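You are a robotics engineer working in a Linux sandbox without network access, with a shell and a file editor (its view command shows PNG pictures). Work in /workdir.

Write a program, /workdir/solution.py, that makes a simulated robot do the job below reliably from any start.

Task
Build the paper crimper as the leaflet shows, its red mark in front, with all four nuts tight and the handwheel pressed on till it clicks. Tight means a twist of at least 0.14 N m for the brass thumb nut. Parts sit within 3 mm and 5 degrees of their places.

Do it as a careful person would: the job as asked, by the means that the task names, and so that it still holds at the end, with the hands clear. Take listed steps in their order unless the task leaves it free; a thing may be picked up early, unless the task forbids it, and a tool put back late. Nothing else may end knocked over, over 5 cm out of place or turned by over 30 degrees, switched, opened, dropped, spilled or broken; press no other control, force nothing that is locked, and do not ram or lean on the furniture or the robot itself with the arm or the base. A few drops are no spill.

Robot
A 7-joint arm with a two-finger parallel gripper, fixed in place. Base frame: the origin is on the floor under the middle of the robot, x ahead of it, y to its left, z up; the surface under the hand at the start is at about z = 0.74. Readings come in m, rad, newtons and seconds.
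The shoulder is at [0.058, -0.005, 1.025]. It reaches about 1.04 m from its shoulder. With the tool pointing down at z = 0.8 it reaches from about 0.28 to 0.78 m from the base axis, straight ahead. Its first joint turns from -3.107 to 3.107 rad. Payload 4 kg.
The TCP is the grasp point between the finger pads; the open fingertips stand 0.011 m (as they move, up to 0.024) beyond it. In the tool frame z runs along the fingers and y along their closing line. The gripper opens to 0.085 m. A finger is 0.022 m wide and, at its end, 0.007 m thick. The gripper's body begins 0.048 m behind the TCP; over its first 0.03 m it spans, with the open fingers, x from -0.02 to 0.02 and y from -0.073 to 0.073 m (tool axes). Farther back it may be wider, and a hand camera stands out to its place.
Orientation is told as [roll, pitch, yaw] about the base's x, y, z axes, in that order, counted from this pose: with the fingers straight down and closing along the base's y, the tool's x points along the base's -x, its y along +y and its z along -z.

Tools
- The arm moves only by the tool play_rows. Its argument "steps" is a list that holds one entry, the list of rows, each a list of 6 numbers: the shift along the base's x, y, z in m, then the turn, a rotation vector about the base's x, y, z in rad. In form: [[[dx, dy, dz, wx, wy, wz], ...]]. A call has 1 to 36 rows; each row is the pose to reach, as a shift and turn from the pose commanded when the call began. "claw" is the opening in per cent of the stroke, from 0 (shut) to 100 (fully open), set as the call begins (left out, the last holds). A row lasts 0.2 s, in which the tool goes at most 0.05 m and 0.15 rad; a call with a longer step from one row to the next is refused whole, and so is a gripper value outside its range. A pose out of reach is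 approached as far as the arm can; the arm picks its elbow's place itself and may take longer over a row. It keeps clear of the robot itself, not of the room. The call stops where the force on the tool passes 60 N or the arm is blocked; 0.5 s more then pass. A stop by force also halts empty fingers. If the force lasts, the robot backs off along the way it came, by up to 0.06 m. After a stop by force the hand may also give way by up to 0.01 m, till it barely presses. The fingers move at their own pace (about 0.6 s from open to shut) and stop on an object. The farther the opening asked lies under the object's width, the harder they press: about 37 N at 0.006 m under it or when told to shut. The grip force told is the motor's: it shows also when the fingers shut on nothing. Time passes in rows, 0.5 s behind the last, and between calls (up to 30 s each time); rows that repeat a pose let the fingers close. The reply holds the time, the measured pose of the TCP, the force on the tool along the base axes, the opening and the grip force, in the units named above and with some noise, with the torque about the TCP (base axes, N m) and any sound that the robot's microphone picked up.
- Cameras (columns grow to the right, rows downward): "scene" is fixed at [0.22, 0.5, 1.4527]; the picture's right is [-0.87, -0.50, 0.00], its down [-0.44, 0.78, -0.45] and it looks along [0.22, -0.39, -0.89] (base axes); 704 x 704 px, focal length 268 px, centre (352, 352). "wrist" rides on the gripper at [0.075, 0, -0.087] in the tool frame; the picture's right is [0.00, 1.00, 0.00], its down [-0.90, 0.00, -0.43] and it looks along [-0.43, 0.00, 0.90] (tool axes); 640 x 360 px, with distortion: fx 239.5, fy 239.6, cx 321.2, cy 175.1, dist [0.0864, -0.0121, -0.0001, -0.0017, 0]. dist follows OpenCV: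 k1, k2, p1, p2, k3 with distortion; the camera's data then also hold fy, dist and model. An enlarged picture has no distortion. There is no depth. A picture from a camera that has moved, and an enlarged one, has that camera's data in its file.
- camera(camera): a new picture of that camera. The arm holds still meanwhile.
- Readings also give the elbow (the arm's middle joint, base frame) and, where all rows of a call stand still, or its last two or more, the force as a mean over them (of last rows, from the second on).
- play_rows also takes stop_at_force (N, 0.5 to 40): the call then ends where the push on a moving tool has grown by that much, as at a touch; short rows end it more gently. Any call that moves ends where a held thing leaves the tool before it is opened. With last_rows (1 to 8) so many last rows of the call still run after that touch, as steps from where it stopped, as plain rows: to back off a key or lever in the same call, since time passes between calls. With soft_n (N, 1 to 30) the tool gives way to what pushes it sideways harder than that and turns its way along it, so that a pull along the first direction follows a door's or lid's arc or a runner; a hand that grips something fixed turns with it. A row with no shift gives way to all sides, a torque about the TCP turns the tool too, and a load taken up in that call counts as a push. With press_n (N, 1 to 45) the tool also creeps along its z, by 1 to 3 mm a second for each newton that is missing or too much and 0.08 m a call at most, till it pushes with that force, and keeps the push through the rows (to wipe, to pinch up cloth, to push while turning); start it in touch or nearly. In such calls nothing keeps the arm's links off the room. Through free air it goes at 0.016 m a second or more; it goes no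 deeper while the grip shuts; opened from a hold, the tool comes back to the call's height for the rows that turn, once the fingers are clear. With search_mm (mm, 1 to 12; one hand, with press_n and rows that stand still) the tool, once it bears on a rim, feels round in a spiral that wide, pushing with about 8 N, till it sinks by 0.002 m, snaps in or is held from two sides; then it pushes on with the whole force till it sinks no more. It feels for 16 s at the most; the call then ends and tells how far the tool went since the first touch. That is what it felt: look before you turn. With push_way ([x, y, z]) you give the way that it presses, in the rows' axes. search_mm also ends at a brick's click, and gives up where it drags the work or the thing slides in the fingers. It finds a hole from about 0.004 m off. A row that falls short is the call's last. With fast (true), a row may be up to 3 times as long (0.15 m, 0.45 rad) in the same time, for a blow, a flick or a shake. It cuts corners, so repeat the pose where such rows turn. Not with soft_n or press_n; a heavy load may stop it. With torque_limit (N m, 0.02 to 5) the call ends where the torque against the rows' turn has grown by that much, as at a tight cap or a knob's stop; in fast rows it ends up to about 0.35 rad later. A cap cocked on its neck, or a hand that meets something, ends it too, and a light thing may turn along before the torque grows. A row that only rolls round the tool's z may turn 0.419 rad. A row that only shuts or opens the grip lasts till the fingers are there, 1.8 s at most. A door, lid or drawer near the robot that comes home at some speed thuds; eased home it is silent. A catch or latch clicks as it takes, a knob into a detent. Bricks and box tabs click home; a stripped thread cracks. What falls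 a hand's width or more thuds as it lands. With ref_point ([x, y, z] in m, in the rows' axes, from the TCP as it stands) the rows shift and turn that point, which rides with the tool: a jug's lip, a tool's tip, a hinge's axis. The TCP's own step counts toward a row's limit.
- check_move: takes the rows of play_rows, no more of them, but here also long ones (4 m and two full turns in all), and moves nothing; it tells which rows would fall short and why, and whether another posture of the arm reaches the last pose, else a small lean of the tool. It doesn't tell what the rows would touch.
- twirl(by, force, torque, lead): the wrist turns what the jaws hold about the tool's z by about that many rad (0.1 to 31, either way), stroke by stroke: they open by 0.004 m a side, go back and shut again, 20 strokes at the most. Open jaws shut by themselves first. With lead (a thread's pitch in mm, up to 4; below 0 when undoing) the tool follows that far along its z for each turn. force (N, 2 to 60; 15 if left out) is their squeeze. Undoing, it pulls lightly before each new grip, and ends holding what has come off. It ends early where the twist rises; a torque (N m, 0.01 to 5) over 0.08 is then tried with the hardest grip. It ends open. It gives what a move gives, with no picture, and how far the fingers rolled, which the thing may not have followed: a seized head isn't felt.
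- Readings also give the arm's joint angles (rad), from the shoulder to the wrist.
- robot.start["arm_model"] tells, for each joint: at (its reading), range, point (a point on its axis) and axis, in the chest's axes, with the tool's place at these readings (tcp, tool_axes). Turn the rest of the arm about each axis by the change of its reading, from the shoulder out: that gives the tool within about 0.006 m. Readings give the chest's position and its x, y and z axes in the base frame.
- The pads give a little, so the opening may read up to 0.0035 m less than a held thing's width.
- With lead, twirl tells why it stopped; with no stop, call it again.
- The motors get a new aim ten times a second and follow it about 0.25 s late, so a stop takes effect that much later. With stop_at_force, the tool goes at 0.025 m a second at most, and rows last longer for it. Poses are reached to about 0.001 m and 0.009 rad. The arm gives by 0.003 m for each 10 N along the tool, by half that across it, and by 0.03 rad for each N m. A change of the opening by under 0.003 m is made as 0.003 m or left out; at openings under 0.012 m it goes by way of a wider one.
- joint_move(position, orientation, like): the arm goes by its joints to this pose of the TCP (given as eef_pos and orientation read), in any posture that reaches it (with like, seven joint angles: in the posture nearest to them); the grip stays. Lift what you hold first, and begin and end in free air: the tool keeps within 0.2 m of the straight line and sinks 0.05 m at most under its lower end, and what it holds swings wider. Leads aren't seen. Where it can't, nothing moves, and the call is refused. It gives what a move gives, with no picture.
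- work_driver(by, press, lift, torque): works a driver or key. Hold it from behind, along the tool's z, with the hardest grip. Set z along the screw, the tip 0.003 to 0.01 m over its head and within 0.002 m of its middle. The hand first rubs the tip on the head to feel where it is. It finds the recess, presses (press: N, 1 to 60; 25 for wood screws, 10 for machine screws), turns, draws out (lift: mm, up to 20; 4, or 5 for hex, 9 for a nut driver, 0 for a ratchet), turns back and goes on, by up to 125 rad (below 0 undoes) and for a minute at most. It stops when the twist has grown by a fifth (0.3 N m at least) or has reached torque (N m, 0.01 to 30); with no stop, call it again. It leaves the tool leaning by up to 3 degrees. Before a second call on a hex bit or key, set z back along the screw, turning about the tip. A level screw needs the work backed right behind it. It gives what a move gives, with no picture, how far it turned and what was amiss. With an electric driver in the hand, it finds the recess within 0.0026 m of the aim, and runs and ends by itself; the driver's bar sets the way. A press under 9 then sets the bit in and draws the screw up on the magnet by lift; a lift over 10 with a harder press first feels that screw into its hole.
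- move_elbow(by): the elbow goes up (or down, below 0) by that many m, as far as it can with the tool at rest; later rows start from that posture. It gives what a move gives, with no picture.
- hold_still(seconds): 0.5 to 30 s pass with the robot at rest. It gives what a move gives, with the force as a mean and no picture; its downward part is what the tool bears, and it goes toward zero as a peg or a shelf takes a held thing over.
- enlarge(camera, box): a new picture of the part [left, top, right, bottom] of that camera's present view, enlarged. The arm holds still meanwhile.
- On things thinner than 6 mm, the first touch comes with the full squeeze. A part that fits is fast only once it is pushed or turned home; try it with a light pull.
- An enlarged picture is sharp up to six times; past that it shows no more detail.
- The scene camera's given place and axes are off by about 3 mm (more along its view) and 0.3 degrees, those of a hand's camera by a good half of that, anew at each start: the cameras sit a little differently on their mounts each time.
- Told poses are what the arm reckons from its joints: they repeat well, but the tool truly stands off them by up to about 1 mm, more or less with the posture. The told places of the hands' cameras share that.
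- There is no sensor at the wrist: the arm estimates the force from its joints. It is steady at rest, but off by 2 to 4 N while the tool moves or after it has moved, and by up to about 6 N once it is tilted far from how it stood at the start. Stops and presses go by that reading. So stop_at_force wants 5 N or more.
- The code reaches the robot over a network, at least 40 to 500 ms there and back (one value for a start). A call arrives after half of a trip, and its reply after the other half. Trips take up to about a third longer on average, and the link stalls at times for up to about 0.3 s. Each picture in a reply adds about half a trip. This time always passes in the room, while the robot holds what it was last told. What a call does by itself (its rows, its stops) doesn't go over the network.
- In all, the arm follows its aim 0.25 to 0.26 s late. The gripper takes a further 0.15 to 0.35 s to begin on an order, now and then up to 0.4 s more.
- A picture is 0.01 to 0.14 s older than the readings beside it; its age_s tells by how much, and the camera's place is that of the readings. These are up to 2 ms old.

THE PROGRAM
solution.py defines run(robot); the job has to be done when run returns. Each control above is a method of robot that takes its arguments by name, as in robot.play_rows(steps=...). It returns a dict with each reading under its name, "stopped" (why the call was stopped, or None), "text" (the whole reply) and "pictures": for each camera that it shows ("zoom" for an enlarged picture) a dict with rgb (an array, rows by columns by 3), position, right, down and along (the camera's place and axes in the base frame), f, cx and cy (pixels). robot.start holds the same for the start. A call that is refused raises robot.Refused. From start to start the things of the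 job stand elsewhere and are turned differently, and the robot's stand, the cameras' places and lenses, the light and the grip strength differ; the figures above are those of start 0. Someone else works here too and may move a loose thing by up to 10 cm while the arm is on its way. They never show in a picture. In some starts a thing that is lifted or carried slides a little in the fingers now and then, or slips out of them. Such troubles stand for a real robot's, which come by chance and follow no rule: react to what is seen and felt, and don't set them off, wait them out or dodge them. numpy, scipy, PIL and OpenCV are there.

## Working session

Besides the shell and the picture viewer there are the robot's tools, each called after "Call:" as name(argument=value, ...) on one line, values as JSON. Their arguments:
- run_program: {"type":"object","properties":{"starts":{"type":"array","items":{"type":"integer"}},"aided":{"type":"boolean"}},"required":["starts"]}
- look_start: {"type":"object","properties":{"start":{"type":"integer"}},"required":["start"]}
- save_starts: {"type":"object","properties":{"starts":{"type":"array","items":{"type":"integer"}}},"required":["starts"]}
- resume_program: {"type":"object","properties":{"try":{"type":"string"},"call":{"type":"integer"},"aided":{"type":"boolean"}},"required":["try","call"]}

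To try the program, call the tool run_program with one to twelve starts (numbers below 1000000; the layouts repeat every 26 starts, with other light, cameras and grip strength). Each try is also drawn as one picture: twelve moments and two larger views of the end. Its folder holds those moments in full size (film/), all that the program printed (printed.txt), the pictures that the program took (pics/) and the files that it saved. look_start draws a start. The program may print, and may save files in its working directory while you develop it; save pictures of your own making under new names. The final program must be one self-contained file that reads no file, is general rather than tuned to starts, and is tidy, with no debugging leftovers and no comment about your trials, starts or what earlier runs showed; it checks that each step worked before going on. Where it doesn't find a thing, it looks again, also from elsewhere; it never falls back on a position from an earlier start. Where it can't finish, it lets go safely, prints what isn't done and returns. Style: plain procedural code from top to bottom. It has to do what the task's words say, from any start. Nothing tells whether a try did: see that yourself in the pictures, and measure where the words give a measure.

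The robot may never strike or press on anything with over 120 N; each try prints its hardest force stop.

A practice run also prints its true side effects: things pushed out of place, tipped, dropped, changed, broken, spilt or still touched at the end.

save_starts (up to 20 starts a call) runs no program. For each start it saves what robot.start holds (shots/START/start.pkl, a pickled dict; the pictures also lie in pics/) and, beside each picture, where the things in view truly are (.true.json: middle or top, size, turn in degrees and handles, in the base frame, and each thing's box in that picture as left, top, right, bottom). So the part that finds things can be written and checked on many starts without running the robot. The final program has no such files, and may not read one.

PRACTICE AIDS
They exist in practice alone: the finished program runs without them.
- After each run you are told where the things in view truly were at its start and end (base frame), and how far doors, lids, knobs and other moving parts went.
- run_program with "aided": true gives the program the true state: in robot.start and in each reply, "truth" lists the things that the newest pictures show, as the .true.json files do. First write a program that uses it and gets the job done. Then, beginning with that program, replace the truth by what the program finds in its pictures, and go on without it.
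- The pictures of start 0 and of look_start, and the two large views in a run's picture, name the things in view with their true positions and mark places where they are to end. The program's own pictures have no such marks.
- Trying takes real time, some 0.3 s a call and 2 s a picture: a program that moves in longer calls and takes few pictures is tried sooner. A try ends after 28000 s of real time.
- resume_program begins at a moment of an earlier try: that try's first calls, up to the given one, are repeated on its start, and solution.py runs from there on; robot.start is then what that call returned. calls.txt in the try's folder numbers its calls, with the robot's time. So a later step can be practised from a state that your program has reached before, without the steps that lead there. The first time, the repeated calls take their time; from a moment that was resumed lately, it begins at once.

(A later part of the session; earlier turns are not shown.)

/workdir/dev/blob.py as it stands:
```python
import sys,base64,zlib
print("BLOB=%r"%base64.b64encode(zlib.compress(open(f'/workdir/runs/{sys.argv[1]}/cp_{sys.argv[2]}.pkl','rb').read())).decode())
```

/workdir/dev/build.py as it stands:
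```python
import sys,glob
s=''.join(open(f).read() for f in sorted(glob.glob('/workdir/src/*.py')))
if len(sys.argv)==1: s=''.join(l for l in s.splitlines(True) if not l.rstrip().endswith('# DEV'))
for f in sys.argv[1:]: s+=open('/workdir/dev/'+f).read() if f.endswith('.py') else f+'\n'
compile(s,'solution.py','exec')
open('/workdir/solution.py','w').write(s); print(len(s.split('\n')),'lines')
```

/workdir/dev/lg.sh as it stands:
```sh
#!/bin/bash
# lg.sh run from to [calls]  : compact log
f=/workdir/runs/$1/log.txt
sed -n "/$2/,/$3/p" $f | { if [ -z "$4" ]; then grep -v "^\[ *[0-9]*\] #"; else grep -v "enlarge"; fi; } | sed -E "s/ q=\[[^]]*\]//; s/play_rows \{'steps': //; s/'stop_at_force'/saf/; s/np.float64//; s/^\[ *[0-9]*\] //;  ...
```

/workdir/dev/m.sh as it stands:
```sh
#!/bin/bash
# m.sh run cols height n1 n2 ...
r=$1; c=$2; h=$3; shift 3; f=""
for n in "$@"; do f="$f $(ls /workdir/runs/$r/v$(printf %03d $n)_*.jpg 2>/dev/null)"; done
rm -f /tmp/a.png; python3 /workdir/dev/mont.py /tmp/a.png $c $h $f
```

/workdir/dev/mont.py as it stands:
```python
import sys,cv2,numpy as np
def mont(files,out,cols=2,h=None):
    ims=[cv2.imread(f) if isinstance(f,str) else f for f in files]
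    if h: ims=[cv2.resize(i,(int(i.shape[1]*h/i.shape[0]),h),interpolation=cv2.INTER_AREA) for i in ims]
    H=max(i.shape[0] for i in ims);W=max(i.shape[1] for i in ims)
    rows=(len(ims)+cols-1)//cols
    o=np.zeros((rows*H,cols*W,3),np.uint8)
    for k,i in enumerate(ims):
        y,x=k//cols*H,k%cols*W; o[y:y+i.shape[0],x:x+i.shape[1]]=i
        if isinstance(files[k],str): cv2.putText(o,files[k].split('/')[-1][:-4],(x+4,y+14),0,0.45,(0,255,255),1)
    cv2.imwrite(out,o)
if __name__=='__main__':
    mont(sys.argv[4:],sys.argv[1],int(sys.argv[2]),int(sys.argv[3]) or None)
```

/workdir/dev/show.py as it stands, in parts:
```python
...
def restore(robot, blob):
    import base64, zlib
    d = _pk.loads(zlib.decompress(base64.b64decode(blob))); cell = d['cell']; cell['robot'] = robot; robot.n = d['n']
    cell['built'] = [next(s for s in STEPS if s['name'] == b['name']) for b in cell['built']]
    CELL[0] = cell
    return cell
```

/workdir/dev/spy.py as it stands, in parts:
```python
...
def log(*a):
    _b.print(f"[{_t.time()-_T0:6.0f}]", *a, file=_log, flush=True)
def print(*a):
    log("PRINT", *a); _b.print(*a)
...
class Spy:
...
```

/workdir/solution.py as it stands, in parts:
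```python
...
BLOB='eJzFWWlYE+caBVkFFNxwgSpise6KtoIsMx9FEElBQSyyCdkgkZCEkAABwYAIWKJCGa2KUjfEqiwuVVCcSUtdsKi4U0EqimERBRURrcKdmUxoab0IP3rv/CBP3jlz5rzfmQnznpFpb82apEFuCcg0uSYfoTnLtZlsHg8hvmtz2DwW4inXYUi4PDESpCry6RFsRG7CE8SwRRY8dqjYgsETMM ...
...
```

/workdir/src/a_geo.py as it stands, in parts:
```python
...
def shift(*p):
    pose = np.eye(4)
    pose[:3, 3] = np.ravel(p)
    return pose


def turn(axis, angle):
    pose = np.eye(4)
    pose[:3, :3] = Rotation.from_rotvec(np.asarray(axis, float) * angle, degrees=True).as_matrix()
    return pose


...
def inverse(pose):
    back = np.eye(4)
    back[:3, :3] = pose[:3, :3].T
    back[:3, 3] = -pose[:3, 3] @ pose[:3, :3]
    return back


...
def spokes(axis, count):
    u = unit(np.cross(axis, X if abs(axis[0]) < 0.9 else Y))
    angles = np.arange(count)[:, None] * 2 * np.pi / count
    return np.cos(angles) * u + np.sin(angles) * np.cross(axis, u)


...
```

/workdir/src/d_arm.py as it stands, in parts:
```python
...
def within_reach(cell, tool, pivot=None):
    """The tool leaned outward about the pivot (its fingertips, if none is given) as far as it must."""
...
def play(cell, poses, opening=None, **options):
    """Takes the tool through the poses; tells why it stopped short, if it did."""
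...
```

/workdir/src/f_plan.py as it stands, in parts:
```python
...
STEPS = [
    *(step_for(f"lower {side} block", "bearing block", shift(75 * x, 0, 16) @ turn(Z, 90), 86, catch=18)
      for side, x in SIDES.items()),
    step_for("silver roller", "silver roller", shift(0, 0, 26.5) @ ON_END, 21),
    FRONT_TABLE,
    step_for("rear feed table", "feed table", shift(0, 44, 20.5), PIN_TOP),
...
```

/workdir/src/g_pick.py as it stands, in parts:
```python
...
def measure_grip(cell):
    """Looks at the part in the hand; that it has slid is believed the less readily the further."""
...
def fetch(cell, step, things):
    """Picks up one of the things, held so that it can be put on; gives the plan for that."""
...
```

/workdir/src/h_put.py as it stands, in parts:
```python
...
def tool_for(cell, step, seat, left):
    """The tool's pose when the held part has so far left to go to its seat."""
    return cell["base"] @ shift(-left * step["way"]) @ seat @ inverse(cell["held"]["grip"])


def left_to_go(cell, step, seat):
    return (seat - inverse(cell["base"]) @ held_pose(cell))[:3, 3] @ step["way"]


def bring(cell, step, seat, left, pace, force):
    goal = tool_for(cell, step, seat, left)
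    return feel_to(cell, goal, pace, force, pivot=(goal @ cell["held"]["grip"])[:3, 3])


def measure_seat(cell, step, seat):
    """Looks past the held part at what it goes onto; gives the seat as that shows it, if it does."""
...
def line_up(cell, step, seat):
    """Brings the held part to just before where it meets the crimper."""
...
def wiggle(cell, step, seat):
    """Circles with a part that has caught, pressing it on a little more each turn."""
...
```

Call:
resume_program(try="014_start4", call=67)

```text
start 4: the program ran to its end; ended at 338 s after 116 calls; force stops 0; side effects: crimper block1 is still touched; picture: runs/016_start4/film.png
truly, at the start (base frame, m): crimper base middle [0.452, 0.431, 0.798], turned -45.0 degrees; bearing block middle [0.261, 0.59, 0.764], turned -77.0 degrees; bearing block middle [0.194, 0.4, 0.764], turned 94.0 degrees; bearing block middle [0.206, 0.71, 0.748], turned 12.0 degrees; bearing block middle [0.165, 0.545, 0.764], turned 62.0 degrees; silver fluted roller middle [0.363, 0.342, 0.765], turned 45.0 degrees; gold fluted roller middle [0.323, 0.292, 0.765], turned 45.0 degrees; feed table middle [0.329, 0.661, 0.768], turned 112.0 degrees; paper guide peg middle [0.733, 0.369, 0.747], turned -41.0 degrees; bearing cap middle [0.526, 0.307, 0.752], turned 100.0 degrees; feed table middle [0.129, 0.497, 0.768], turned 136.0 degrees; paper guide peg middle [0.725, 0.262, 0.761], turned -137.0 degrees; bearing cap middle [0.479, 0.123, 0.752], turned -171.0 degrees; brass thumb nut middle [0.657, 0.282, 0.753], turned -45.0 degrees; brass thumb nut middle [0.692, 0.247, 0.753], turned -45.0 degrees; brass thumb nut middle [0.614, 0.24, 0.753], turned -45.0 degrees
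truly, at the end (base frame, m): crimper base middle [0.453, 0.432, 0.798], turned -45.0 degrees; bearing block middle [0.4, 0.485, 0.778], turned -45.0 degrees; bearing block middle [0.507, 0.379, 0.85], turned 135.0 degrees; bearing block middle [0.206, 0.71, 0.748], turned -37.0 degrees; bearing block middle [0.166, 0.546, 0.764], turned 62.0 degrees; silver fluted roller middle [0.364, 0.343, 0.765], turned 45.0 degrees; gold fluted roller middle [0.324, 0.293, 0.765], turned 45.0 degrees; feed table middle [0.33, 0.662, 0.768], turned 112.0 degrees; bearing cap middle [0.527, 0.308, 0.752], turned 100.0 degrees; feed table middle [0.13, 0.498, 0.768], turned 136.0 degrees; paper guide peg middle [0.726, 0.262, 0.761], turned -137.0 degrees; bearing cap middle [0.48, 0.124, 0.752], turned -171.0 degrees; brass thumb nut middle [0.658, 0.283, 0.753], turned -45.0 degrees; brass thumb nut middle [0.693, 0.247, 0.753], turned -45.0 degrees; brass thumb nut middle [0.615, 0.24, 0.753], turned -45.0 degrees; brass thumb nut middle [0.668, 0.195, 0.753], turned -59.0 degrees
```

```bash
cd /workdir; grep -E "RES|Trace|Error|lined|grip" runs/016_start4/log.txt | cut -c1-200; grep PECK runs/016_start4/log.txt | sed -n 15,35p | cut -c1-120
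```

```text
[    26] v004 grip [('bearing block', '[504.18 376.81 877.05] rpy [ 0.   0.2 44.1]')] 0.64 #4 change [-1.22  0.07 -0.03 -0.04 -0.23  0.67]
[    29] lined up [-0.17  0.47 88.6 ]
[    87] RES -1.2  x 72.0 x 72.1 x 72.2 x 72.3 O 67.1 x 72.2 x 72.0
[   131] RES -0.8  x 71.8 O 68.1 x 72.2 x 72.0 x 72.4 x 72.4 x 72.1
[   171] RES -0.4  O 68.1 x 72.1 x 72.3 O 66.2 x 72.0 x 72.0 x 72.3
[   218] RES 0  O 68.0 x 72.1 x 72.2 O 66.8 x 72.1 x 72.2 x 72.0
[   277] RES 0.4  x 72.1 x 72.2 x 72.0 x 72.1 x 72.0 x 72.3 x 72.1
[   322] RES 0.8  x 71.9 x 72.1 x 71.9 x 72.2 x 72.1 x 72.1 x 72.0
[   377] RES 1.2  x 72.0 x 72.2 x 72.2 x 72.0 x 72.0 x 72.1 x 72.1
[   379] v005 grip [('bearing block', '[507.13 379.47 848.46] rpy [ 0.   0.1 45. ]')] 0.68 #4 change [ 0.   -0.03 -0.09  0.02 -0.48 -0.38]
[   135] PECK -1.2 -0.4 True 68.1 [-0.71 -0.75] [ 0.5 -2.7  0.6]
[   142] PECK -0.8 -0.4 False 72.11 [-0.48 -0.19] [ 0.  -2.   0.6]
[   148] PECK -0.4 -0.4 True 72.31 [-0.85  0.12] [-1.1 -3.   6.8]
[   152] PECK 0 -0.4 True 66.2 [ 0.49 -1.03] [-2.3 -1.1  1.2]
[   158] PECK 0.4 -0.4 True 72.01 [ 0.68 -0.4 ] [-1.8 -1.6  5.3]
[   164] PECK 0.8 -0.4 False 72.0 [ 0.68 -0.49] [-0.2 -1.9  1.7]
[   171] PECK 1.2 -0.4 False 72.3 [0.31 0.53] [-2.8  0.9  1.7]
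[   177] PECK -1.2 0 True 68.01 [-0.79  0.42] [-0.9 -2.   1.4]
[   184] PECK -0.8 0 False 72.1 [-0.78  0.02] [ 0.2 -1.3 -0.1]
[   191] PECK -0.4 0 False 72.2 [-0.76  0.14] [-2.2 -1.3  2.2]
[   195] PECK 0 0 True 66.81 [ 0.05 -0.23] [-0.3 -2.1  1.1]
[   201] PECK 0.4 0 False 72.1 [0.49 0.17] [-2.1 -1.3  1.7]
[   209] PECK 0.8 0 False 72.2 [0.44 0.45] [-1.1 -0.4  1.1]
[   218] PECK 1.2 0 False 72.01 [ 0.67 -0.65] [-2.1  0.2 -1.2]
[   225] PECK -1.2 0.4 False 72.11 [-0.42  0.35] [-0.9 -0.6  1.5]
[   233] PECK -0.8 0.4 False 72.2 [-0.71  0.42] [-2.7 -1.7  0.7]
[   248] PECK -0.4 0.4 False 72.0 [-0.5  0.4] [-0.5 -1.6  1.2]
[   256] PECK 0 0.4 False 72.1 [0.73 0.41] [-2.8 -0.8  0.8]
[   263] PECK 0.4 0.4 False 72.0 [0.5  0.48] [-1.3 -0.5  1.1]
[   271] PECK 0.8 0.4 False 72.3 [0.44 0.55] [ 0.6 -2.3  0.6]
[   277] PECK 1.2 0.4 False 72.1 [0.51 0.34] [-1.4 -1.5  2.1]
```

```bash
cd /workdir; cat > dev/e12.py <<'EOF'
def wiggle2(cell, step, seat, size=2.2, press=1.6, yaw=1.3):
    way = cell["base"][:3, :3] @ step["way"]
    left = left_to_go(cell, step, seat)
    poses = [shift(growth * size * spoke) @ tool_for(cell, step, seat @ turn(Z, yaw * np.sin(i * 1.45)), left - press * min(1, (i + 1) / 4))
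             for i, (growth, spoke) in enumerate(zip(np.linspace(0.3, 1, 35), np.tile(spokes(way, 7), (5, 1))))]
    play(cell, [within_reach(cell, pose) for pose in poses + [tool_for(cell, step, seat, left - press)]])
def search(cell, step, seat):
    play(cell, [cell['tool']] * 2, press_n=10, search_mm=2.5, push_way=[0, 0, -1])
def run(robot):
    robot=Spy(robot)
    try:
        cell=restore(robot,BLOB)
        step=STEPS[1]
        plan=fetch(cell,step,[t for t in cell['loose'] if t['kind']==step['kind']])
        seat=measure_seat(cell,step,inverse(cell['base'])@plan['goal']); line_up(cell,step,seat)
        bring(cell,step,seat,75,1.2,8)
        methods={'circle':lambda s:wiggle(cell,step,s),'yaw':lambda s:wiggle2(cell,step,s),'noyaw':lambda s:wiggle2(cell,step,s,yaw=0),'search':lambda s:search(cell,step,s)}
        rng=np.random.default_rng(1)
        for k in range(12):
            off=shift(0.8*spokes(Z,12)[k])@seat@turn(Z,rng.normal()*0.4)
            for name,m in methods.items():
                bring(cell,step,off,78,4,25)
                if bring(cell,step,off,67,1,8) and left_to_go(cell,step,seat)<69.5:
                    log('RES',k,name,'free'); continue
                a=left_to_go(cell,step,seat); t=robot.last['clock']; m(off); b=left_to_go(cell,step,seat); t=robot.last['clock']-t
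                if b>69: bring(cell,step,off,66,1,8)
                log('RES',k,name,round(a,1),round(b,1),round(left_to_go(cell,step,seat),1),round(t),'OK' if left_to_go(cell,step,seat)<69.5 else 'STUCK')
        measure_grip(cell)
    except Exception:
        log(_tb.format_exc()); print(_tb.format_exc()[-300:])
EOF
python3 dev/build.py spy.py show.py "$(python3 dev/blob.py 014_start4 1)" e12.py
```

```text
1647 lines
```

Call:
resume_program(try="014_start4", call=67)

```text
start 4: the program ran to its end; ended at 616 s after 156 calls; force stops 0; side effects: crimper block1 is still touched; picture: runs/017_start4/film.png
truly, at the start (base frame, m): crimper base middle [0.452, 0.431, 0.798], turned -45.0 degrees; bearing block middle [0.261, 0.59, 0.764], turned -77.0 degrees; bearing block middle [0.194, 0.4, 0.764], turned 94.0 degrees; bearing block middle [0.206, 0.71, 0.748], turned 12.0 degrees; bearing block middle [0.165, 0.545, 0.764], turned 62.0 degrees; silver fluted roller middle [0.363, 0.342, 0.765], turned 45.0 degrees; gold fluted roller middle [0.323, 0.292, 0.765], turned 45.0 degrees; feed table middle [0.329, 0.661, 0.768], turned 112.0 degrees; paper guide peg middle [0.733, 0.369, 0.747], turned -41.0 degrees; bearing cap middle [0.526, 0.307, 0.752], turned 100.0 degrees; feed table middle [0.129, 0.497, 0.768], turned 136.0 degrees; paper guide peg middle [0.725, 0.262, 0.761], turned -137.0 degrees; bearing cap middle [0.479, 0.123, 0.752], turned -171.0 degrees; brass thumb nut middle [0.657, 0.282, 0.753], turned -45.0 degrees; brass thumb nut middle [0.692, 0.247, 0.753], turned -45.0 degrees; brass thumb nut middle [0.614, 0.24, 0.753], turned -45.0 degrees
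truly, at the end (base frame, m): crimper base middle [0.453, 0.431, 0.798], turned -45.0 degrees; bearing block middle [0.4, 0.485, 0.778], turned -46.0 degrees; bearing block middle [0.506, 0.378, 0.847], turned 135.0 degrees; bearing block middle [0.206, 0.71, 0.748], turned -34.0 degrees; bearing block middle [0.166, 0.546, 0.764], turned 62.0 degrees; silver fluted roller middle [0.364, 0.343, 0.765], turned 45.0 degrees; gold fluted roller middle [0.324, 0.293, 0.765], turned 45.0 degrees; feed table middle [0.33, 0.662, 0.768], turned 112.0 degrees; bearing cap middle [0.527, 0.307, 0.752], turned 100.0 degrees; feed table middle [0.13, 0.498, 0.768], turned 136.0 degrees; paper guide peg middle [0.726, 0.262, 0.761], turned -137.0 degrees; bearing cap middle [0.48, 0.124, 0.752], turned -171.0 degrees; brass thumb nut middle [0.658, 0.283, 0.753], turned -45.0 degrees; brass thumb nut middle [0.693, 0.247, 0.753], turned -45.0 degrees; brass thumb nut middle [0.615, 0.24, 0.753], turned -45.0 degrees; brass thumb nut middle [0.668, 0.195, 0.753], turned -59.0 degrees
```

```bash
cd /workdir; grep -E "RES|Trace|Error|lined|grip" runs/017_start4/log.txt | cut -c10-120 | sort -k3,3 -s | awk '{printf "%s | ", $0; if (NR%3==0) print ""}'; echo; grep search_mm runs/017_start4/log.txt | sed -E 's/.*q=\[[^]]*\]//' | cut -c1-250 | sort | uniq -c
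```

```text
lined up [ 0.17  0.44 86.88] | v004 grip [('bearing block', '[504.72 378.02 877.2 ] rpy [-0.   0.5 44.6]')] 0.65 #2 change [-0.66  0.05 -0.64  | v005 grip [('bearing block', '[506.47 378.89 845.53] rpy [-0.1  3.7 44.7]')] 0.62 #3 change [-0.2   0.03 -0.69  | 
RES 0 circle 72.1 71.9 71.9 4 STUCK | RES 1 circle 71.8 71.7 70.9 4 STUCK | RES 2 circle 71.9 71.9 70.8 4 STUCK | 
RES 3 circle free | RES 4 circle 72.6 72.6 72.3 4 STUCK | RES 5 circle 71.2 65.6 65.6 4 OK | 
RES 6 circle free | RES 7 circle 70.9 69.5 65.8 4 OK | RES 8 circle 72.6 66.2 66.2 4 OK | 
RES 9 circle free | RES 10 circle free | RES 11 circle free | 
RES 0 noyaw 72.2 71.8 71.8 8 STUCK | RES 1 noyaw 72.0 72.0 71.2 8 STUCK | RES 2 noyaw free | 
RES 3 noyaw 71.9 71.7 71.6 8 STUCK | RES 4 noyaw 72.5 66.4 66.4 8 OK | RES 5 noyaw free | 
RES 6 noyaw 71.7 70.3 64.9 8 OK | RES 7 noyaw 71.4 71.5 70.2 8 STUCK | RES 8 noyaw 69.9 66.6 66.6 8 OK | 
RES 9 noyaw free | RES 10 noyaw 69.8 65.9 65.9 8 OK | RES 11 noyaw free | 
RES 0 search 71.9 0.1 0.1 10 OK | RES 1 search free | RES 2 search free | 
RES 3 search 71.5 -0.1 -0.1 8 OK | RES 4 search 72.4 4.6 4.6 10 OK | RES 5 search free | 
RES 6 search 71.5 -0.3 -0.3 6 OK | RES 7 search free | RES 8 search 70.0 -0.3 -0.3 9 OK | 
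RES 9 search free | RES 10 search free | RES 11 search free | 
RES 0 yaw 71.9 72.0 72.0 8 STUCK | RES 1 yaw 71.8 69.7 66.4 8 OK | RES 2 yaw free | 
RES 3 yaw 71.9 70.0 66.3 8 OK | RES 4 yaw 72.6 66.5 66.5 8 OK | RES 5 yaw free | 
RES 6 yaw 71.6 69.5 66.7 8 OK | RES 7 yaw 71.5 65.8 65.8 8 OK | RES 8 yaw 72.6 66.4 66.4 8 OK | 
RES 9 yaw 69.7 65.2 65.2 8 OK | RES 10 yaw free | RES 11 yaw free | 

      1   ['mean force: [-0.91, -1.29, 4.52]', 'the tool went since the first touch: [0.0015, 0.0003, -0.0675]']
      1  stopped in row 2: it sank and bears again, or is held from two sides; the commanded pose is now the measured one ['mean force: [-0.91, -1.82, 2.62]', 'the tool went since the first touch: [0.0002, 0.0008, -0.0719]', 'stopped in row 2: it sank and be
      1  stopped in row 2: it sank and bears again, or is held from two sides; the commanded pose is now the measured one ['mean force: [-1.47, -2.16, 4.69]', 'the tool went since the first touch: [-0.0025, -0.0001, -0.0703]', 'stopped in row 2: it sank and 
      1  stopped in row 2: it sank and bears again, or is held from two sides; the commanded pose is now the measured one ['mean force: [-1.69, -1.84, 4.07]', 'the tool went since the first touch: [0.0003, -0.0005, -0.0717]', 'stopped in row 2: it sank and b
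      1  stopped in row 2: it sank and bears again, or is held from two sides; the commanded pose is now the measured one ['mean force: [-2.2, -1.11, 4.14]', 'the tool went since the first touch: [-0.0015, 0.0009, -0.0718]', 'stopped in row 2: it sank and be
```

```bash
cd /workdir; grep -h "twirl {" runs/014_start[23]/log.txt | sed -E "s/^\[ *[0-9]*\] //; s/twirl \{[^}]*\}//; s/F=.* w=/w=/" | cut -c1-260 | head -26; echo; grep -h -B3 -A1 "blocked" runs/014_start2/log.txt | cut -c1-420
```

```text
#320  -> t=669.7 p=[306.4 540.  863.5] o=[ 0.5 -0.5 61.2] w=33.3 g=0.1 q=[1.401, 0.862, 0.546, 1.218, -0.452, 1.171, -2.915]  ['mean force: [-0.25, -1.19, -1.07]', 'stops so far: 1', 'fingers rolled: 15.708', 'strokes: 6']
#321  -> t=741.2 p=[306.  540.3 859.7] o=[ 0.3 -0.5 60.8] w=31.8 g=0.0 q=[1.398, 0.864, 0.532, 1.222, -0.442, 1.159, -2.93]  ['mean force: [-0.8, -0.29, -0.61]', 'stops so far: 1', 'fingers rolled: 15.708', 'strokes: 6']
#322  -> t=789.0 p=[306.4 540.2 857.8] o=[  -0.7   -0.6 -141.5] w=31.8 g=0.1 q=[1.063, 0.846, -0.143, 1.187, 0.101, 1.121, -0.531] the twist at the wrist rose to the torque asked for ['mean force: [-0.21, -0.57, 1.27]', 'stops so far: 1', 'fingers rolled: 6.51
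#351  -> t=895.6 p=[339.9 575.5 864.5] o=[ 0.7  0.1 71.4] w=31.8 g=0.1 q=[1.276, 0.963, 0.421, 0.946, -0.368, 1.297, -2.815]  ['mean force: [-1.95, 0.37, -0.39]', 'stops so far: 1', 'fingers rolled: 15.533', 'strokes: 6']
#352  -> t=965.8 p=[339.1 574.9 861.3] o=[-0.1 -0.2 70.9] w=31.8 g=0.1 q=[1.295, 0.963, 0.447, 0.969, -0.377, 1.278, -2.82]  ['mean force: [-1.19, -1.25, -0.3]', 'stops so far: 1', 'fingers rolled: 15.708', 'strokes: 6']
#353  -> t=1013.3 p=[339.3 575.1 860.4] o=[   0.2    0.1 -133.1] w=31.8 g=0.0 q=[1.063, 0.955, -0.141, 0.946, 0.124, 1.248, -0.365] the twist at the wrist rose to the torque asked for ['mean force: [-2.09, -0.94, 0.7]', 'stops so far: 1', 'fingers rolled: 6.51
#382  -> t=1119.5 p=[415.  437.  863.9] o=[-0.3  0.  36.7] w=31.8 g=0.2 q=[1.229, 0.824, 0.649, 1.346, -0.504, 1.14, -3.028]  ['mean force: [-0.75, -0.19, 1.08]', 'stops so far: 1', 'fingers rolled: 15.882', 'strokes: 6']
#383  -> t=1189.9 p=[414.7 436.7 861. ] o=[ 0.2  0.3 36.7] w=31.8 g=0.1 q=[1.215, 0.827, 0.634, 1.346, -0.506, 1.136, -3.023]  ['mean force: [-2.33, -0.26, -1.15]', 'stops so far: 1', 'fingers rolled: 15.708', 'strokes: 6']
#384  -> t=1237.5 p=[414.5 436.8 859.5] o=[  -0.1    0.  -156.8] w=31.8 g=0.1 q=[0.834, 0.77, -0.094, 1.335, 0.075, 1.04, -0.536] the twist at the wrist rose to the torque asked for ['mean force: [-0.94, 0.37, -0.14]', 'stops so far: 1', 'fingers rolled: 6.51'
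#413  -> t=1342.2 p=[448.5 471.9 864.1] o=[-0.2 -0.6 56.6] w=31.8 g=0.1 q=[1.119, 0.895, 0.518, 1.133, -0.428, 1.204, -2.772]  ['mean force: [-0.64, -0.89, 0.16]', 'stops so far: 1', 'fingers rolled: 15.533', 'strokes: 6']
#414  -> t=1413.1 p=[447.7 471.6 859.6] o=[-1.   0.  56.5] w=31.8 g=0.0 q=[1.131, 0.908, 0.534, 1.126, -0.424, 1.21, -2.782]  ['mean force: [-0.44, -0.79, -0.44]', 'stops so far: 1', 'fingers rolled: 15.708', 'strokes: 6']
#415  -> t=1461.4 p=[448.3 472.1 857.9] o=[   0.4    0.5 -146.3] w=31.8 g=0.0 q=[0.833, 0.878, -0.113, 1.115, 0.105, 1.147, -0.36] the twist at the wrist rose to the torque asked for ['mean force: [-1.42, -1.06, -0.37]', 'stops so far: 1', 'fingers rolled: 6.5
#331  -> t=757.9 p=[276.5 501.8 867.3] o=[ 0.4  0.  49.7] w=33.6 g=0.1 q=[1.508, 0.782, 0.639, 1.415, -0.497, 1.107, -3.058]  ['mean force: [-1.71, -0.2, -0.49]', 'fingers rolled: 15.882', 'strokes: 6']
#332  -> t=829.4 p=[276.4 502.  867.1] o=[ 0.1 -0.7 49.8] w=33.3 g=0.1 q=[1.517, 0.777, 0.639, 1.428, -0.492, 1.087, -3.063]  ['mean force: [-1.19, -1.94, -1.47]', 'fingers rolled: 15.708', 'strokes: 6']
#333  -> t=880.6 p=[276.6 501.9 871.9] o=[  -1.     0.6 -145.1] w=0.0 g=28.5 q=[1.082, 0.712, -0.129, 1.408, 0.089, 1.007, -0.616] the grip shut on nothing ['mean force: [-0.82, -0.35, 0.33]', 'fingers rolled: 6.493', 'strokes: 4', 'stopped: the grip shut on n
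#350  -> t=923.6 p=[276.4 501.4 863.4] o=[  0.1   0.4 -78.7] w=31.9 g=0.1 q=[0.984, 0.75, -0.312, 1.401, 0.246, 1.021, 0.422] the twist at the wrist rose to the torque asked for ['mean force: [-0.33, -1.0, 0.06]', 'fingers rolled: 0.035', 'strokes: 2', 'stoppe
#379  -> t=1032.8 p=[310.  535.7 867.2] o=[-0.5 -0.4 60.6] w=33.6 g=0.0 q=[1.41, 0.857, 0.56, 1.222, -0.44, 1.175, -2.929]  ['mean force: [0.03, -0.85, -0.76]', 'fingers rolled: 15.708', 'strokes: 6']
#380  -> t=1104.1 p=[310.1 536.7 865.6] o=[-0.8 -0.8 60.1] w=32.9 g=0.1 q=[1.407, 0.853, 0.545, 1.229, -0.426, 1.157, -2.946]  ['mean force: [-1.02, -1.61, -0.57]', 'fingers rolled: 15.708', 'strokes: 6']
#381  -> t=1152.9 p=[310.4 535.8 865.1] o=[   0.     1.  -152.8] w=33.3 g=0.0 q=[1.094, 0.815, -0.086, 1.216, 0.082, 1.098, -0.716] the twist at the wrist rose to the torque asked for ['mean force: [-1.14, -0.93, -0.62]', 'fingers rolled: 6.51', 'strokes: 5', 
#410  -> t=1265.6 p=[382.3 395.6 867.4] o=[ 0.5  0.1 24.8] w=33.3 g=0.0 q=[1.382, 0.777, 0.874, 1.569, -0.656, 1.108, -3.056]  ['mean force: [-1.29, -0.95, 0.35]', 'fingers rolled: 16.057', 'strokes: 6']
#411  -> t=1336.6 p=[382.3 395.6 865.9] o=[ 0.6 -0.4 24.2] w=31.9 g=0.0 q=[1.389, 0.778, 0.88, 1.578, -0.663, 1.094, -3.06]  ['mean force: [-1.15, -0.14, -2.84]', 'fingers rolled: 15.708', 'strokes: 6']
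#412  -> t=1375.0 p=[382.2 395.3 866.3] o=[-0.4 -1.2 99. ] w=31.5 g=0.2 q=[1.168, 0.668, 0.471, 1.581, -0.367, 0.962, -1.99] the twist at the wrist rose to the torque asked for ['mean force: [-0.02, -1.18, -3.04]', 'fingers rolled: 5.62', 'strokes: 4', 'stoppe
#441  -> t=1485.4 p=[416.9 429.8 869.3] o=[ 0.6 -0.2 34.5] w=31.9 g=0.0 q=[1.222, 0.806, 0.661, 1.368, -0.522, 1.136, -3.032]  ['mean force: [-0.82, -1.98, -1.51]', 'fingers rolled: 15.882', 'strokes: 6']
#442  -> t=1528.7 p=[416.5 431.2 871.7] o=[  -0.7    0.3 -145.4] w=0.0 g=28.6 q=[0.794, 0.747, -0.143, 1.342, 0.101, 1.051, -0.344] the grip shut on nothing ['mean force: [-0.25, -1.2, 0.43]', 'fingers rolled: 6.283', 'strokes: 3', 'stopped: the grip shut on n
#459  -> t=1629.8 p=[415.7 429.5 865.8] o=[ -1.    0.4 160.6] w=31.5 g=0.0 q=[0.948, 0.735, 0.126, 1.379, -0.098, 1.014, -1.143] the twist at the wrist rose to the torque asked for ['mean force: [-1.48, -1.57, -1.54]', 'fingers rolled: 15.638', 'strokes: 7', '

[    36] #15 enlarge {'camera': 'wrist', 'box': [138, 0, 502, 205]} [('zoom', (358, 640, 3), 433.2)]
[    38] #16 play_rows {'steps': '10 rows to [-188.7  180.1    0.7    0.1    0.    -0.1]', 'claw': 100.0} -> t=33.2 p=[251.6 371.  997.4] o=[   0.2   10.  -133.6] F=[1.0, -0.5, -0.4] M=[0.0, 0.14, 0.24] w=85.1 g=0.2 q=[1.609, 0.209, 0.578, 1.833, -0.084, 0.965, -0.201]  
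[    39] #17 enlarge {'camera': 'wrist', 'box': [138, 0, 502, 205]} [('zoom', (358, 640, 3), 433.2)]
[    40] #18 play_rows {'steps': '10 rows to [-188.   178.5   -0.1    0.    -0.     0. ]', 'claw': 100.0} -> t=35.2 p=[182.2 436.1 996.7] o=[   0.    10.  -133.6] F=[1.1, 0.4, -0.5] M=[0.0, 0.07, 0.08] w=85.1 g=0.0 q=[1.702, 0.297, 0.454, 1.712, -0.058, 1.007, -0.44] stopped in row 6: the arm was blocked (arm near the robot's body); the commanded pose is now the measured one ['stops so far: 1', "stopped in row 6: the
[    40] PRINT TROUBLE lower left block the hand did not get there (stopped in row 6: the arm was blocked (arm near the robot's body); the commanded pose is now the measured one)
[    40] CHECKPOINT 0t0 call 18
```

```bash
cd /workdir; python3 dev/stat.py 014 | cut -c1-170 | head -90; W=260 dev/lg.sh 014_start4 "CHECKPOINT 3 " "CHECKPOINT 3t0" 1 | tail -12
```

```text
anchor handwheel      n=  4 med 0.28 max 0.50 low 0.17(2:087) 0.27(1:089) 0.29(4:099) 0.50(3:107)
anchor peg            n=  7 med 0.68 max 0.74 low 0.64(2:101) 0.67(1:096) 0.67(1:103) 0.68(3:114)
base   block          n= 22 med 0.68 max 0.80 low 0.46(2:041) 0.50(2:036) 0.54(5:031) 0.61(1:038)
base   cap            n= 10 med 0.62 max 0.70 low 0.47(2:052) 0.47(4:062) 0.55(2:057) 0.60(1:059)
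base   feed table     n= 11 med 0.79 max 0.84 low 0.71(2:030) 0.75(4:035) 0.77(1:032) 0.77(4:021)
base   gold roller    n=  5 med 0.55 max 0.69 low 0.42(5:041) 0.51(1:048) 0.55(4:056) 0.63(2:046)
base   handwheel      n=  4 med 0.71 max 0.77 low 0.67(2:086) 0.70(3:106) 0.72(4:098) 0.77(1:088)
base   nut            n= 16 med 0.60 max 0.73 low 0.55(3:070) 0.56(2:062) 0.57(2:080) 0.57(3:088)
base   peg            n=  7 med 0.37 max 0.45 low 0.26(2:093) 0.32(2:100) 0.36(1:102) 0.37(3:113)
base   silver roller  n=  5 med 0.76 max 0.83 low 0.61(2:018) 0.75(3:013) 0.76(1:013) 0.76(4:015)
check  block          n= 23 med 0.81 max 0.91 low 0.00(2:003) 0.00(2:004) 0.00(2:005) 0.75(3:033)
check  cap            n= 27 med 0.00 max 0.87 low 0.00(3:059) 0.00(3:060) 0.00(3:061) 0.00(5:054)
check  feed table     n= 16 med 0.88 max 0.95 low 0.00(1:021) 0.00(1:022) 0.00(1:023) 0.00(4:024)
check  gold roller    n=  5 med 0.71 max 0.81 low 0.67(1:051) 0.70(3:048) 0.71(2:049) 0.79(5:044)
check  handwheel      n=  4 med 0.42 max 0.55 low 0.33(2:090) 0.40(4:102) 0.44(1:092) 0.55(3:110)
check  nut            n= 36 med 0.80 max 0.90 low 0.34(4:089) 0.58(3:103) 0.64(2:071) 0.65(4:094)
check  peg            n= 22 med 0.00 max 0.85 low 0.00(4:113) 0.00(4:114) 0.00(4:115) 0.00(4:136)
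check  silver roller  n=  5 med 0.70 max 0.77 low 0.58(5:016) 0.61(1:016) 0.70(2:021) 0.71(3:016)
grip   block          n= 23 med 0.68 max 0.79 low 0.50(2:037) 0.58(3:032) 0.58(3:037) 0.61(3:009)
grip   cap            n= 12 med 0.63 max 0.71 low 0.58(3:066) 0.59(3:052) 0.59(3:065) 0.59(4:065)
grip   feed table     n= 20 med 0.78 max 0.84 low 0.14(2:031) 0.21(2:032) 0.70(2:025) 0.71(3:020)
grip   gold roller    n= 10 med 0.71 max 0.82 low 0.64(1:050) 0.67(1:049) 0.69(2:047) 0.69(4:057)
grip   handwheel      n=  8 med 0.50 max 0.54 low 0.48(2:088) 0.49(1:090) 0.49(1:091) 0.50(2:089)
grip   nut            n= 16 med 0.62 max 0.70 low 0.58(1:065) 0.58(2:063) 0.58(2:075) 0.60(2:069)
grip   peg            n= 35 med 0.68 max 0.79 low 0.49(3:116) 0.51(3:115) 0.57(1:105) 0.57(4:118)
grip   silver roller  n= 10 med 0.60 max 0.72 low 0.49(2:019) 0.52(4:016) 0.53(1:014) 0.58(4:017)
left   block          n= 38 med 0.81 max 72.21 low -1.12(t5) -0.64(t5) -0.41(t5) -0.34(t5)
left   cap            n= 16 med -0.35 max 20.44 low -1.24(t5) -0.97(t2) -0.94(t4) -0.77(t3)
left   feed table     n= 13 med 0.08 max 11.74 low -5.27(t2) -0.49(t5) -0.39(t5) -0.13(t2)
left   gold roller    n=  5 med -0.83 max -0.24 low -0.88(t3) -0.88(t1) -0.83(t5) -0.80(t2)
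left   handwheel      n=  4 med -1.51 max -0.55 low -1.86(t1) -1.85(t4) -1.18(t3) -0.55(t2)
left   nut            n= 17 med 6.37 max 12.82 low 5.34(t2) 5.49(t2) 5.82(t2) 5.95(t3)
left   peg            n=  8 med 0.08 max 11.32 low -1.02(t2) -0.62(t1) -0.49(t1) -0.08(t2)
left   silver roller  n=  5 med -0.71 max 0.13 low -1.21(t2) -0.92(t1) -0.71(t3) -0.62(t5)
look   block          n= 42 med 0.87 max 0.94 low 0.60(5:002) 0.65(2:039) 0.67(3:007) 0.69(4:009)
look   cap            n= 25 med 0.80 max 0.91 low 0.74(5:047) 0.75(4:067) 0.75(5:063) 0.75(5:075)
look   feed table     n= 24 med 0.87 max 0.94 low 0.00(1:018) 0.64(1:030) 0.68(2:028) 0.75(5:024)
look   gold roller    n= 14 med 0.57 max 0.64 low 0.52(1:047) 0.54(3:040) 0.54(5:040) 0.55(3:042)
look   handwheel      n=  8 med 0.55 max 0.75 low 0.39(2:085) 0.41(4:097) 0.43(1:087) 0.44(3:105)
look   nut            n= 32 med 0.84 max 0.90 low 0.70(2:061) 0.70(4:079) 0.71(1:080) 0.71(1:081)
look   peg            n= 60 med 0.80 max 0.91 low 0.33(4:110) 0.33(4:201) 0.63(4:117) 0.65(4:116)
look   silver roller  n= 10 med 0.50 max 0.57 low 0.36(3:012) 0.40(2:017) 0.41(1:012) 0.48(4:014)
refind block          n=  2 med 0.69 max 0.69 low 0.69(2:001) 0.69(2:002)
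refind cap            n= 14 med 0.55 max 0.58 low 0.33(3:055) 0.33(3:056) 0.55(5:052) 0.55(5:053)
refind feed table     n=  4 med 0.58 max 0.61 low 0.56(4:022) 0.56(4:023) 0.61(1:019) 0.61(1:020)
refind nut            n=  8 med 0.49 max 0.66 low 0.32(3:074) 0.32(3:075) 0.34(3:098) 0.34(3:099)
refind peg            n= 10 med 0.41 max 0.46 low 0.37(4:111) 0.37(4:112) 0.37(4:157) 0.37(4:158)
014_start1 silver roller v014 grip 0.53 [ 3.97  0.02 -0.46 -0.   -2.14  0.15]
014_start1 silver roller v016 check 0.61 [-0.27  0.33  2.75  0.67  0.75  0.13]
014_start1 right cap left 7.482 #1
014_start1 right cap left -0.71 #2
014_start2 lower left block left 72.02 #1
014_start2 lower left block left -0.18 #2
014_start2 lower right block left 71.87 #1
014_start2 lower right block left -0.22 #2
014_start2 rear feed table plan 29 
014_start2 rear feed table v031 grip 0.14 [ 0.39 -0.38  1.51 -0.25 -0.85 -0.08]
014_start2 rear feed table left 11.73 #1
014_start2 rear feed table left 5.918 #2
014_start2 rear feed table left 6.020 #3
014_start2 rear feed table left -5.27 #4
014_start2 handwheel v086 base 0.67 [-0.14  1.29  0.25 -0.   -0.   -0.07]
014_start2 right peg left 11.31 #1
014_start2 right peg left -0.07 #2
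014_start3 upper right block v037 grip 0.58 [ 0.25 -0.08 -1.69 -0.19  0.1  -0.01]
014_start3 upper right block left 39.18 #1
014_start3 upper right block left -0.01 #2
014_start4 lower left block left 72.02 #1
014_start4 lower left block left 71.92 #2
014_start4 lower left block left 72.02 #3
014_start4 lower left block left 72.02 #4
014_start4 lower left block left 72.11 #5
014_start4 lower left block left 72.21 #6
014_start4 lower left block left 0.212 #7
014_start4 lower right block left 71.13 #1
014_start4 lower right block left -0.16 #2
014_start4 upper left block left 40.48 #1
014_start4 upper left block left 40.48 #2
014_start4 upper left block left 40.38 #3
014_start4 upper left block left 40.28 #4
014_start4 upper left block left 39.79 #5
014_start4 upper left block left 0.393 #6
014_start4 upper right block plan 7 setdown
014_start4 upper right block plan 19 
014_start4 upper right block left 40.25 #1
014_start4 upper right block left 0.696 #2
014_start4 left cap left 20.43 #1
014_start4 left cap left 7.037 #2
014_start4 left cap left 5.638 #3
014_start4 left cap left 5.638 #4
#122 '11 rows to [1.2 0.9 -54.9 -1.2 0.8 0.1]', saf: 15} -> t=258.1 p=[329.7 661.5 830.2] o=[0.6 0.1 -67.9] F=[-2.1, -2.0, 1.6] M=[0.34, -0.22, 0.11] w=54.5 g=0.0 
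v020 look [328.94 662.19 767.08] rpy [-0.3 -0. 112.3] 0.80 moved [-0.71 -0.05 0.05]
#124 '4 rows to [-0.8 -0. -16.2 -0.4 0.3 0.1]', saf: 10} -> t=259.8 p=[328.9 661.4 813.7] o=[0.1 0.1 -67.4] F=[0.1, -2.8, 0.8] M=[0.42, 0.11, 0.1] w=54.5 g=0.0 
#125 '2 rows to [-0.1 0.7 -6.5 -0. -0.2 -0.4]', saf: 10} -> t=260.9 p=[329.2 662.6 807.7] o=[0.2 -0.4 -68. ] F=[-1.0, -0.6, 1.2] M=[0.15, -0.01, 0.15] w=54.5 g=0.0 
#126 '3 rows to [-0.4 -0.5 -4.5 0.4 0.1 0.2]', saf: 10} -> t=262.1 p=[328.6 661.8 802.9] o=[0.2 0.1 -67.9] F=[-1.1, -0.9, 1.4] M=[0.08, -0.08, 0.26] w=54.5 g=0.1 
#127 '1 rows to [0. 0. 0. 0. 0. 0.]', 'claw': 37.64} -> t=263.3 p=[328.6 661.9 803.3] o=[0.3 0. -67.9] F=[-2.1, -0.9, 0.9] M=[0.06, -0.25, 0.22] w=39.9 g=35.2 ['mean force: [-1.66, -0.74, 1.3]']
#128 '4 rows to [0. 0. 15. -0. -0. -0.]', saf: 20} -> t=264.7 p=[328.5 662. 818.1] o=[0.2 0.1 -67.9] F=[-0.9, -1.8, -0.3] M=[0.19, -0.06, 0.07] w=39.9 g=34.8 
#129 '13 rows to [167.6 -250.7 98.5 -0.1 0.1 22.6]'} -> t=267.8 p=[496.5 410.8 916.7] o=[-0.2 0.3 -45.3] F=[-0.7, -1.9, 1.0] M=[0.27, 0.03, 0.11] w=31.4 g=0.0 stopped in row 13: the held thing left the tool; the commanded pose is now the measured one ['stopped
v021 base [452.94 432.09 760.49] rpy [-0. -0. -45.3] 0.77 change [0.02 -0.04 0.19 0. -0. 0.01]
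#131 '5 rows to [-74.4 -10.3 0.2 -0. -0.2 0. ]'} -> t=269.6 p=[421.3 400.7 916.8] o=[0.1 0.1 -45.2] F=[-0.6, -0.8, -0.7] M=[0.26, -0.01, 0.2] w=31.4 g=0.1 
PRINT TROUBLE front feed table the feed table slipped out of the fingers
CHECKPOINT 3t0 call 131
```

```bash
cd /workdir; W=230 dev/lg.sh 014_start2 "CHECKPOINT 4 " "CHECKPOINT 5" 1 | head -32; dev/m.sh 014_start2 2 330 28 29 31 32
```

```text
CHECKPOINT 4 call 143
===== rear feed table
#144 '12 rows to [-178.9 284.4 1.5 10.8 3.1 -58.8]', 'claw': 100.0} -> t=285.5 p=[167.8 759.4 886.4] o=[-0.1 10.8 -102.5] F=[0.9, -1.2, 0.2] M=[0.18, 0.13, 0.31] w=85.1 g=0.0 ['stops so far: 1']
v028 look [176.46 792.87 768.03] rpy [1. -0.1 -17. ] 0.68 moved [1.22 -0.19 0.84]
plan {'width': 40, 'cost': (28.77), 'gap': 14, 'release': 4, 'direct': True}
#146 '16 rows to [11.9 21.1 0.8 3.4 24.4 -91.3]', 'claw': 63.52} -> t=294.3 p=[179.8 780. 888. ] o=[-14. -6.5 164.4] F=[-0.1, 0.3, -0.3] M=[0.14, 0.08, 0.18] w=54.4 g=0.1 ['stops so far: 1']
#147 '12 rows to [-0.1 0.7 -57.3 -1.3 0.1 -0. ]', saf: 15} -> t=297.5 p=[180. 781. 831.2] o=[-12.8 -6.3 164.3] F=[0.4, -0.6, 1.3] M=[0.05, 0.09, 0.25] w=54.4 g=0.1 ['stops so far: 1']
v029 look [176.21 793.19 768.16] rpy [-0. 0.3 -17.3] 0.79 moved [-0.25 0.32 0.13]
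#149 '4 rows to [0. 3.8 -16.1 -0.1 0.3 -0.2]', saf: 10} -> t=299.5 p=[179.9 784.5 814.9] o=[-12.3 -6.5 164.2] F=[0.5, -0.9, 1.3] M=[0.03, 0.21, 0.12] w=54.4 g=0.0 ['stops so far: 1']
#150 '2 rows to [-1.1 2.4 -7.4 0.4 0.1 -0.2]', saf: 10} -> t=300.5 p=[179.2 787.5 807.9] o=[-13. -6.9 163.8] F=[-0.6, 0.3, 1.2] M=[-0.04, -0.14, 0.1] w=54.4 g=0.2 ['stops so far: 1']
#151 '3 rows to [-0.6 0.4 -4.3 -0.3 -0.1 0.3]', saf: 10} -> t=301.7 p=[177.9 787.4 802.6] o=[-12.7 -6.3 164.3] F=[0.4, -0.1, 1.1] M=[0.07, 0.07, 0.12] w=54.4 g=0.0 ['stops so far: 1']
#152 '1 rows to [0. 0. 0. 0. 0. 0.]', 'claw': 37.64} -> t=303.0 p=[177.9 787.4 802.5] o=[-12.5 -6.5 164.3] F=[-0.1, -0.9, 0.7] M=[0.11, 0.03, 0.0] w=41.4 g=32.0 ['mean force: [-0.02, -0.52, 0.93]', 'stops so far: 1']
#153 '4 rows to [-0. -0.1 15. 0.4 -0.1 -0. ]', saf: 20} -> t=304.4 p=[178. 787.8 818.2] o=[-12.8 -6.9 164.3] F=[0.3, 1.1, -1.3] M=[-0.13, 0.2, 0.25] w=41.4 g=32.4 ['stops so far: 1']
#154 '25 rows to [218. -321.9 103.9 -7.7 -15.6 152.9]'} -> t=310.0 p=[396.5 465.4 921.7] o=[-0.5 -5.9 -43.6] F=[-0.5, 0.2, -1.4] M=[0.03, -0.29, 0.22] w=41.4 g=32.3 ['stops so far: 1']
v030 base [376.7 506.13 761.73] rpy [0. 0. -43.6] 0.71 change [-0.14 0.03 -0.21 0. 0. -0.06]
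#156 '5 rows to [8.7 74.9 -4.7 0.1 -0.5 0.2]'} -> t=312.1 p=[404.6 539.9 916.8] o=[0. -6.3 -43.3] F=[-0.9, -0.9, -1.2] M=[0.03, -0.12, 0.24] w=41.4 g=31.8 ['stops so far: 1']
v031 grip [406.72 537.54 880.43] rpy [-0.3 0.9 136.7] 0.14 #1 change [0.39 -0.38 1.51 -0.25 -0.85 -0.08]
#158 '16 rows to [0.9 0.2 -76.7 0.4 0.9 -0.3]', saf: 10} -> t=316.4 p=[405.7 540.5 840.2] o=[-0.3 -5.4 -43.3] F=[-0.8, -1.4, -0.3] M=[0.15, -0.12, 0.18] w=41.4 g=31.9 ['stops so far: 1']
v032 grip [406.76 538.5 804.51] rpy [-0.1 -0.6 136.5] 0.21 #3 change [0.29 -0.09 -0.57 -0.09 0.6 0.15]
#160 '3 rows to [0.1 -0.2 -5.8 -0.5 -0.4 -0.1]', saf: 8} -> t=318.1 p=[405.7 541.1 834.4] o=[-0.2 -5.8 -43.9] F=[-0.7, 0.5, -0.4] M=[-0.14, -0.06, 0.07] w=41.4 g=32.1 ['stops so far: 1']
#161 '2 rows to [0.1 -0.9 -3.4 -0.2 0.1 0.4]', saf: 8} -> t=319.1 p=[405.8 539.5 831. ] o=[-0.7 -5.9 -43.3] F=[-1.4, 0.0, -1.4] M=[0.03, -0.36, 0.17] w=41.4 g=31.6 ['stops so far: 1']
lined up [0.47 -0.65 13.03]
#162 '7 rows to [0. 0.7 -6.5 0.2 -0.2 -0.2]', saf: 8} -> t=321.1 p=[405.3 539.5 829.7] o=[-0.3 -6.1 -43.4] F=[-1.4, 0.0, 0.8] M=[-0.05, -0.23, 0.13] w=41.4 g=31.3 stopped in row 7: the force on the tool changed by as much as was a
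left 11.73 [0.25 -0.75 11.74] [-1.4 0. 0.8]
#163 '19 rows to [0.5 0.7 -2. 0. 0.3 -0.2]', saf: 12} -> t=325.5 p=[406.4 540.5 829.8] o=[-0.5 -6. -43.8] F=[-0.8, -2.0, 4.0] M=[0.12, 0.16, 0.17] w=41.4 g=32.0 ['stops so far: 1']
#164 '6 rows to [-0.6 -0.3 -5.3 0.1 0.1 0.3]', saf: 8} -> t=327.4 p=[406.3 540.5 829.8] o=[-0.3 -6. -43.5] F=[-1.6, -2.7, 10.4] M=[0.13, 0.08, 0.07] w=41.4 g=31.8 ['stops so far: 1']
#165 '2 rows to [-0.5 -0.3 -7.8 -0. 0.2 -0. ]', saf: 12} -> t=328.4 p=[408. 542.3 823.9] o=[0.1 -5.6 -43.6] F=[0.7, -0.2, 12.1] M=[0.02, -0.19, 0.21] w=40.0 g=27.4 ['stops so far: 1']
#166 '15 rows to [-2.2 -2.1 -10.9 -0.6 0.2 0. ]', saf: 6} -> t=330.5 p=[407. 542.3 823.9] o=[-0.1 -5.7 -43.6] F=[-0.6, -1.5, 0.2] M=[0.09, -0.1, 0.23] w=40.0 g=30.3 stopped in row 7: the force on the tool changed by as much as was
left 5.91 [-0.7 2.55 5.92] [-0.6 -1.5 0.2]
#167 '19 rows to [-1.2 -2.1 -2. -0.4 0.1 0.1]', saf: 12} -> t=334.9 p=[405.6 541.3 824. ] o=[-0.8 -5.6 -43.6] F=[-0.8, 1.6, 2.9] M=[0.1, -0.14, 0.04] w=40.0 g=30.8 ['stops so far: 1']
#168 '1 rows to [0.2 -1.1 -2. 0. -0.5 0.1]', saf: 12} -> t=335.7 p=[405.6 541.2 824. ] o=[-0.5 -5.7 -43.2] F=[-2.7, 1.3, 5.3] M=[0.16, -0.13, 0.1] w=40.0 g=30.5 ['stops so far: 1']
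#169 '14 rows to [0.2 -1. -11. -0.1 -0.2 -0.3]', saf: 6} -> t=338.0 p=[405.4 540.8 824. ] o=[-0.3 -5.7 -43.2] F=[-1.6, -0.7, -0.2] M=[0.14, -0.12, 0.14] w=40.0 g=30.4 stopped in row 8: the force on the tool changed by as much as w
```

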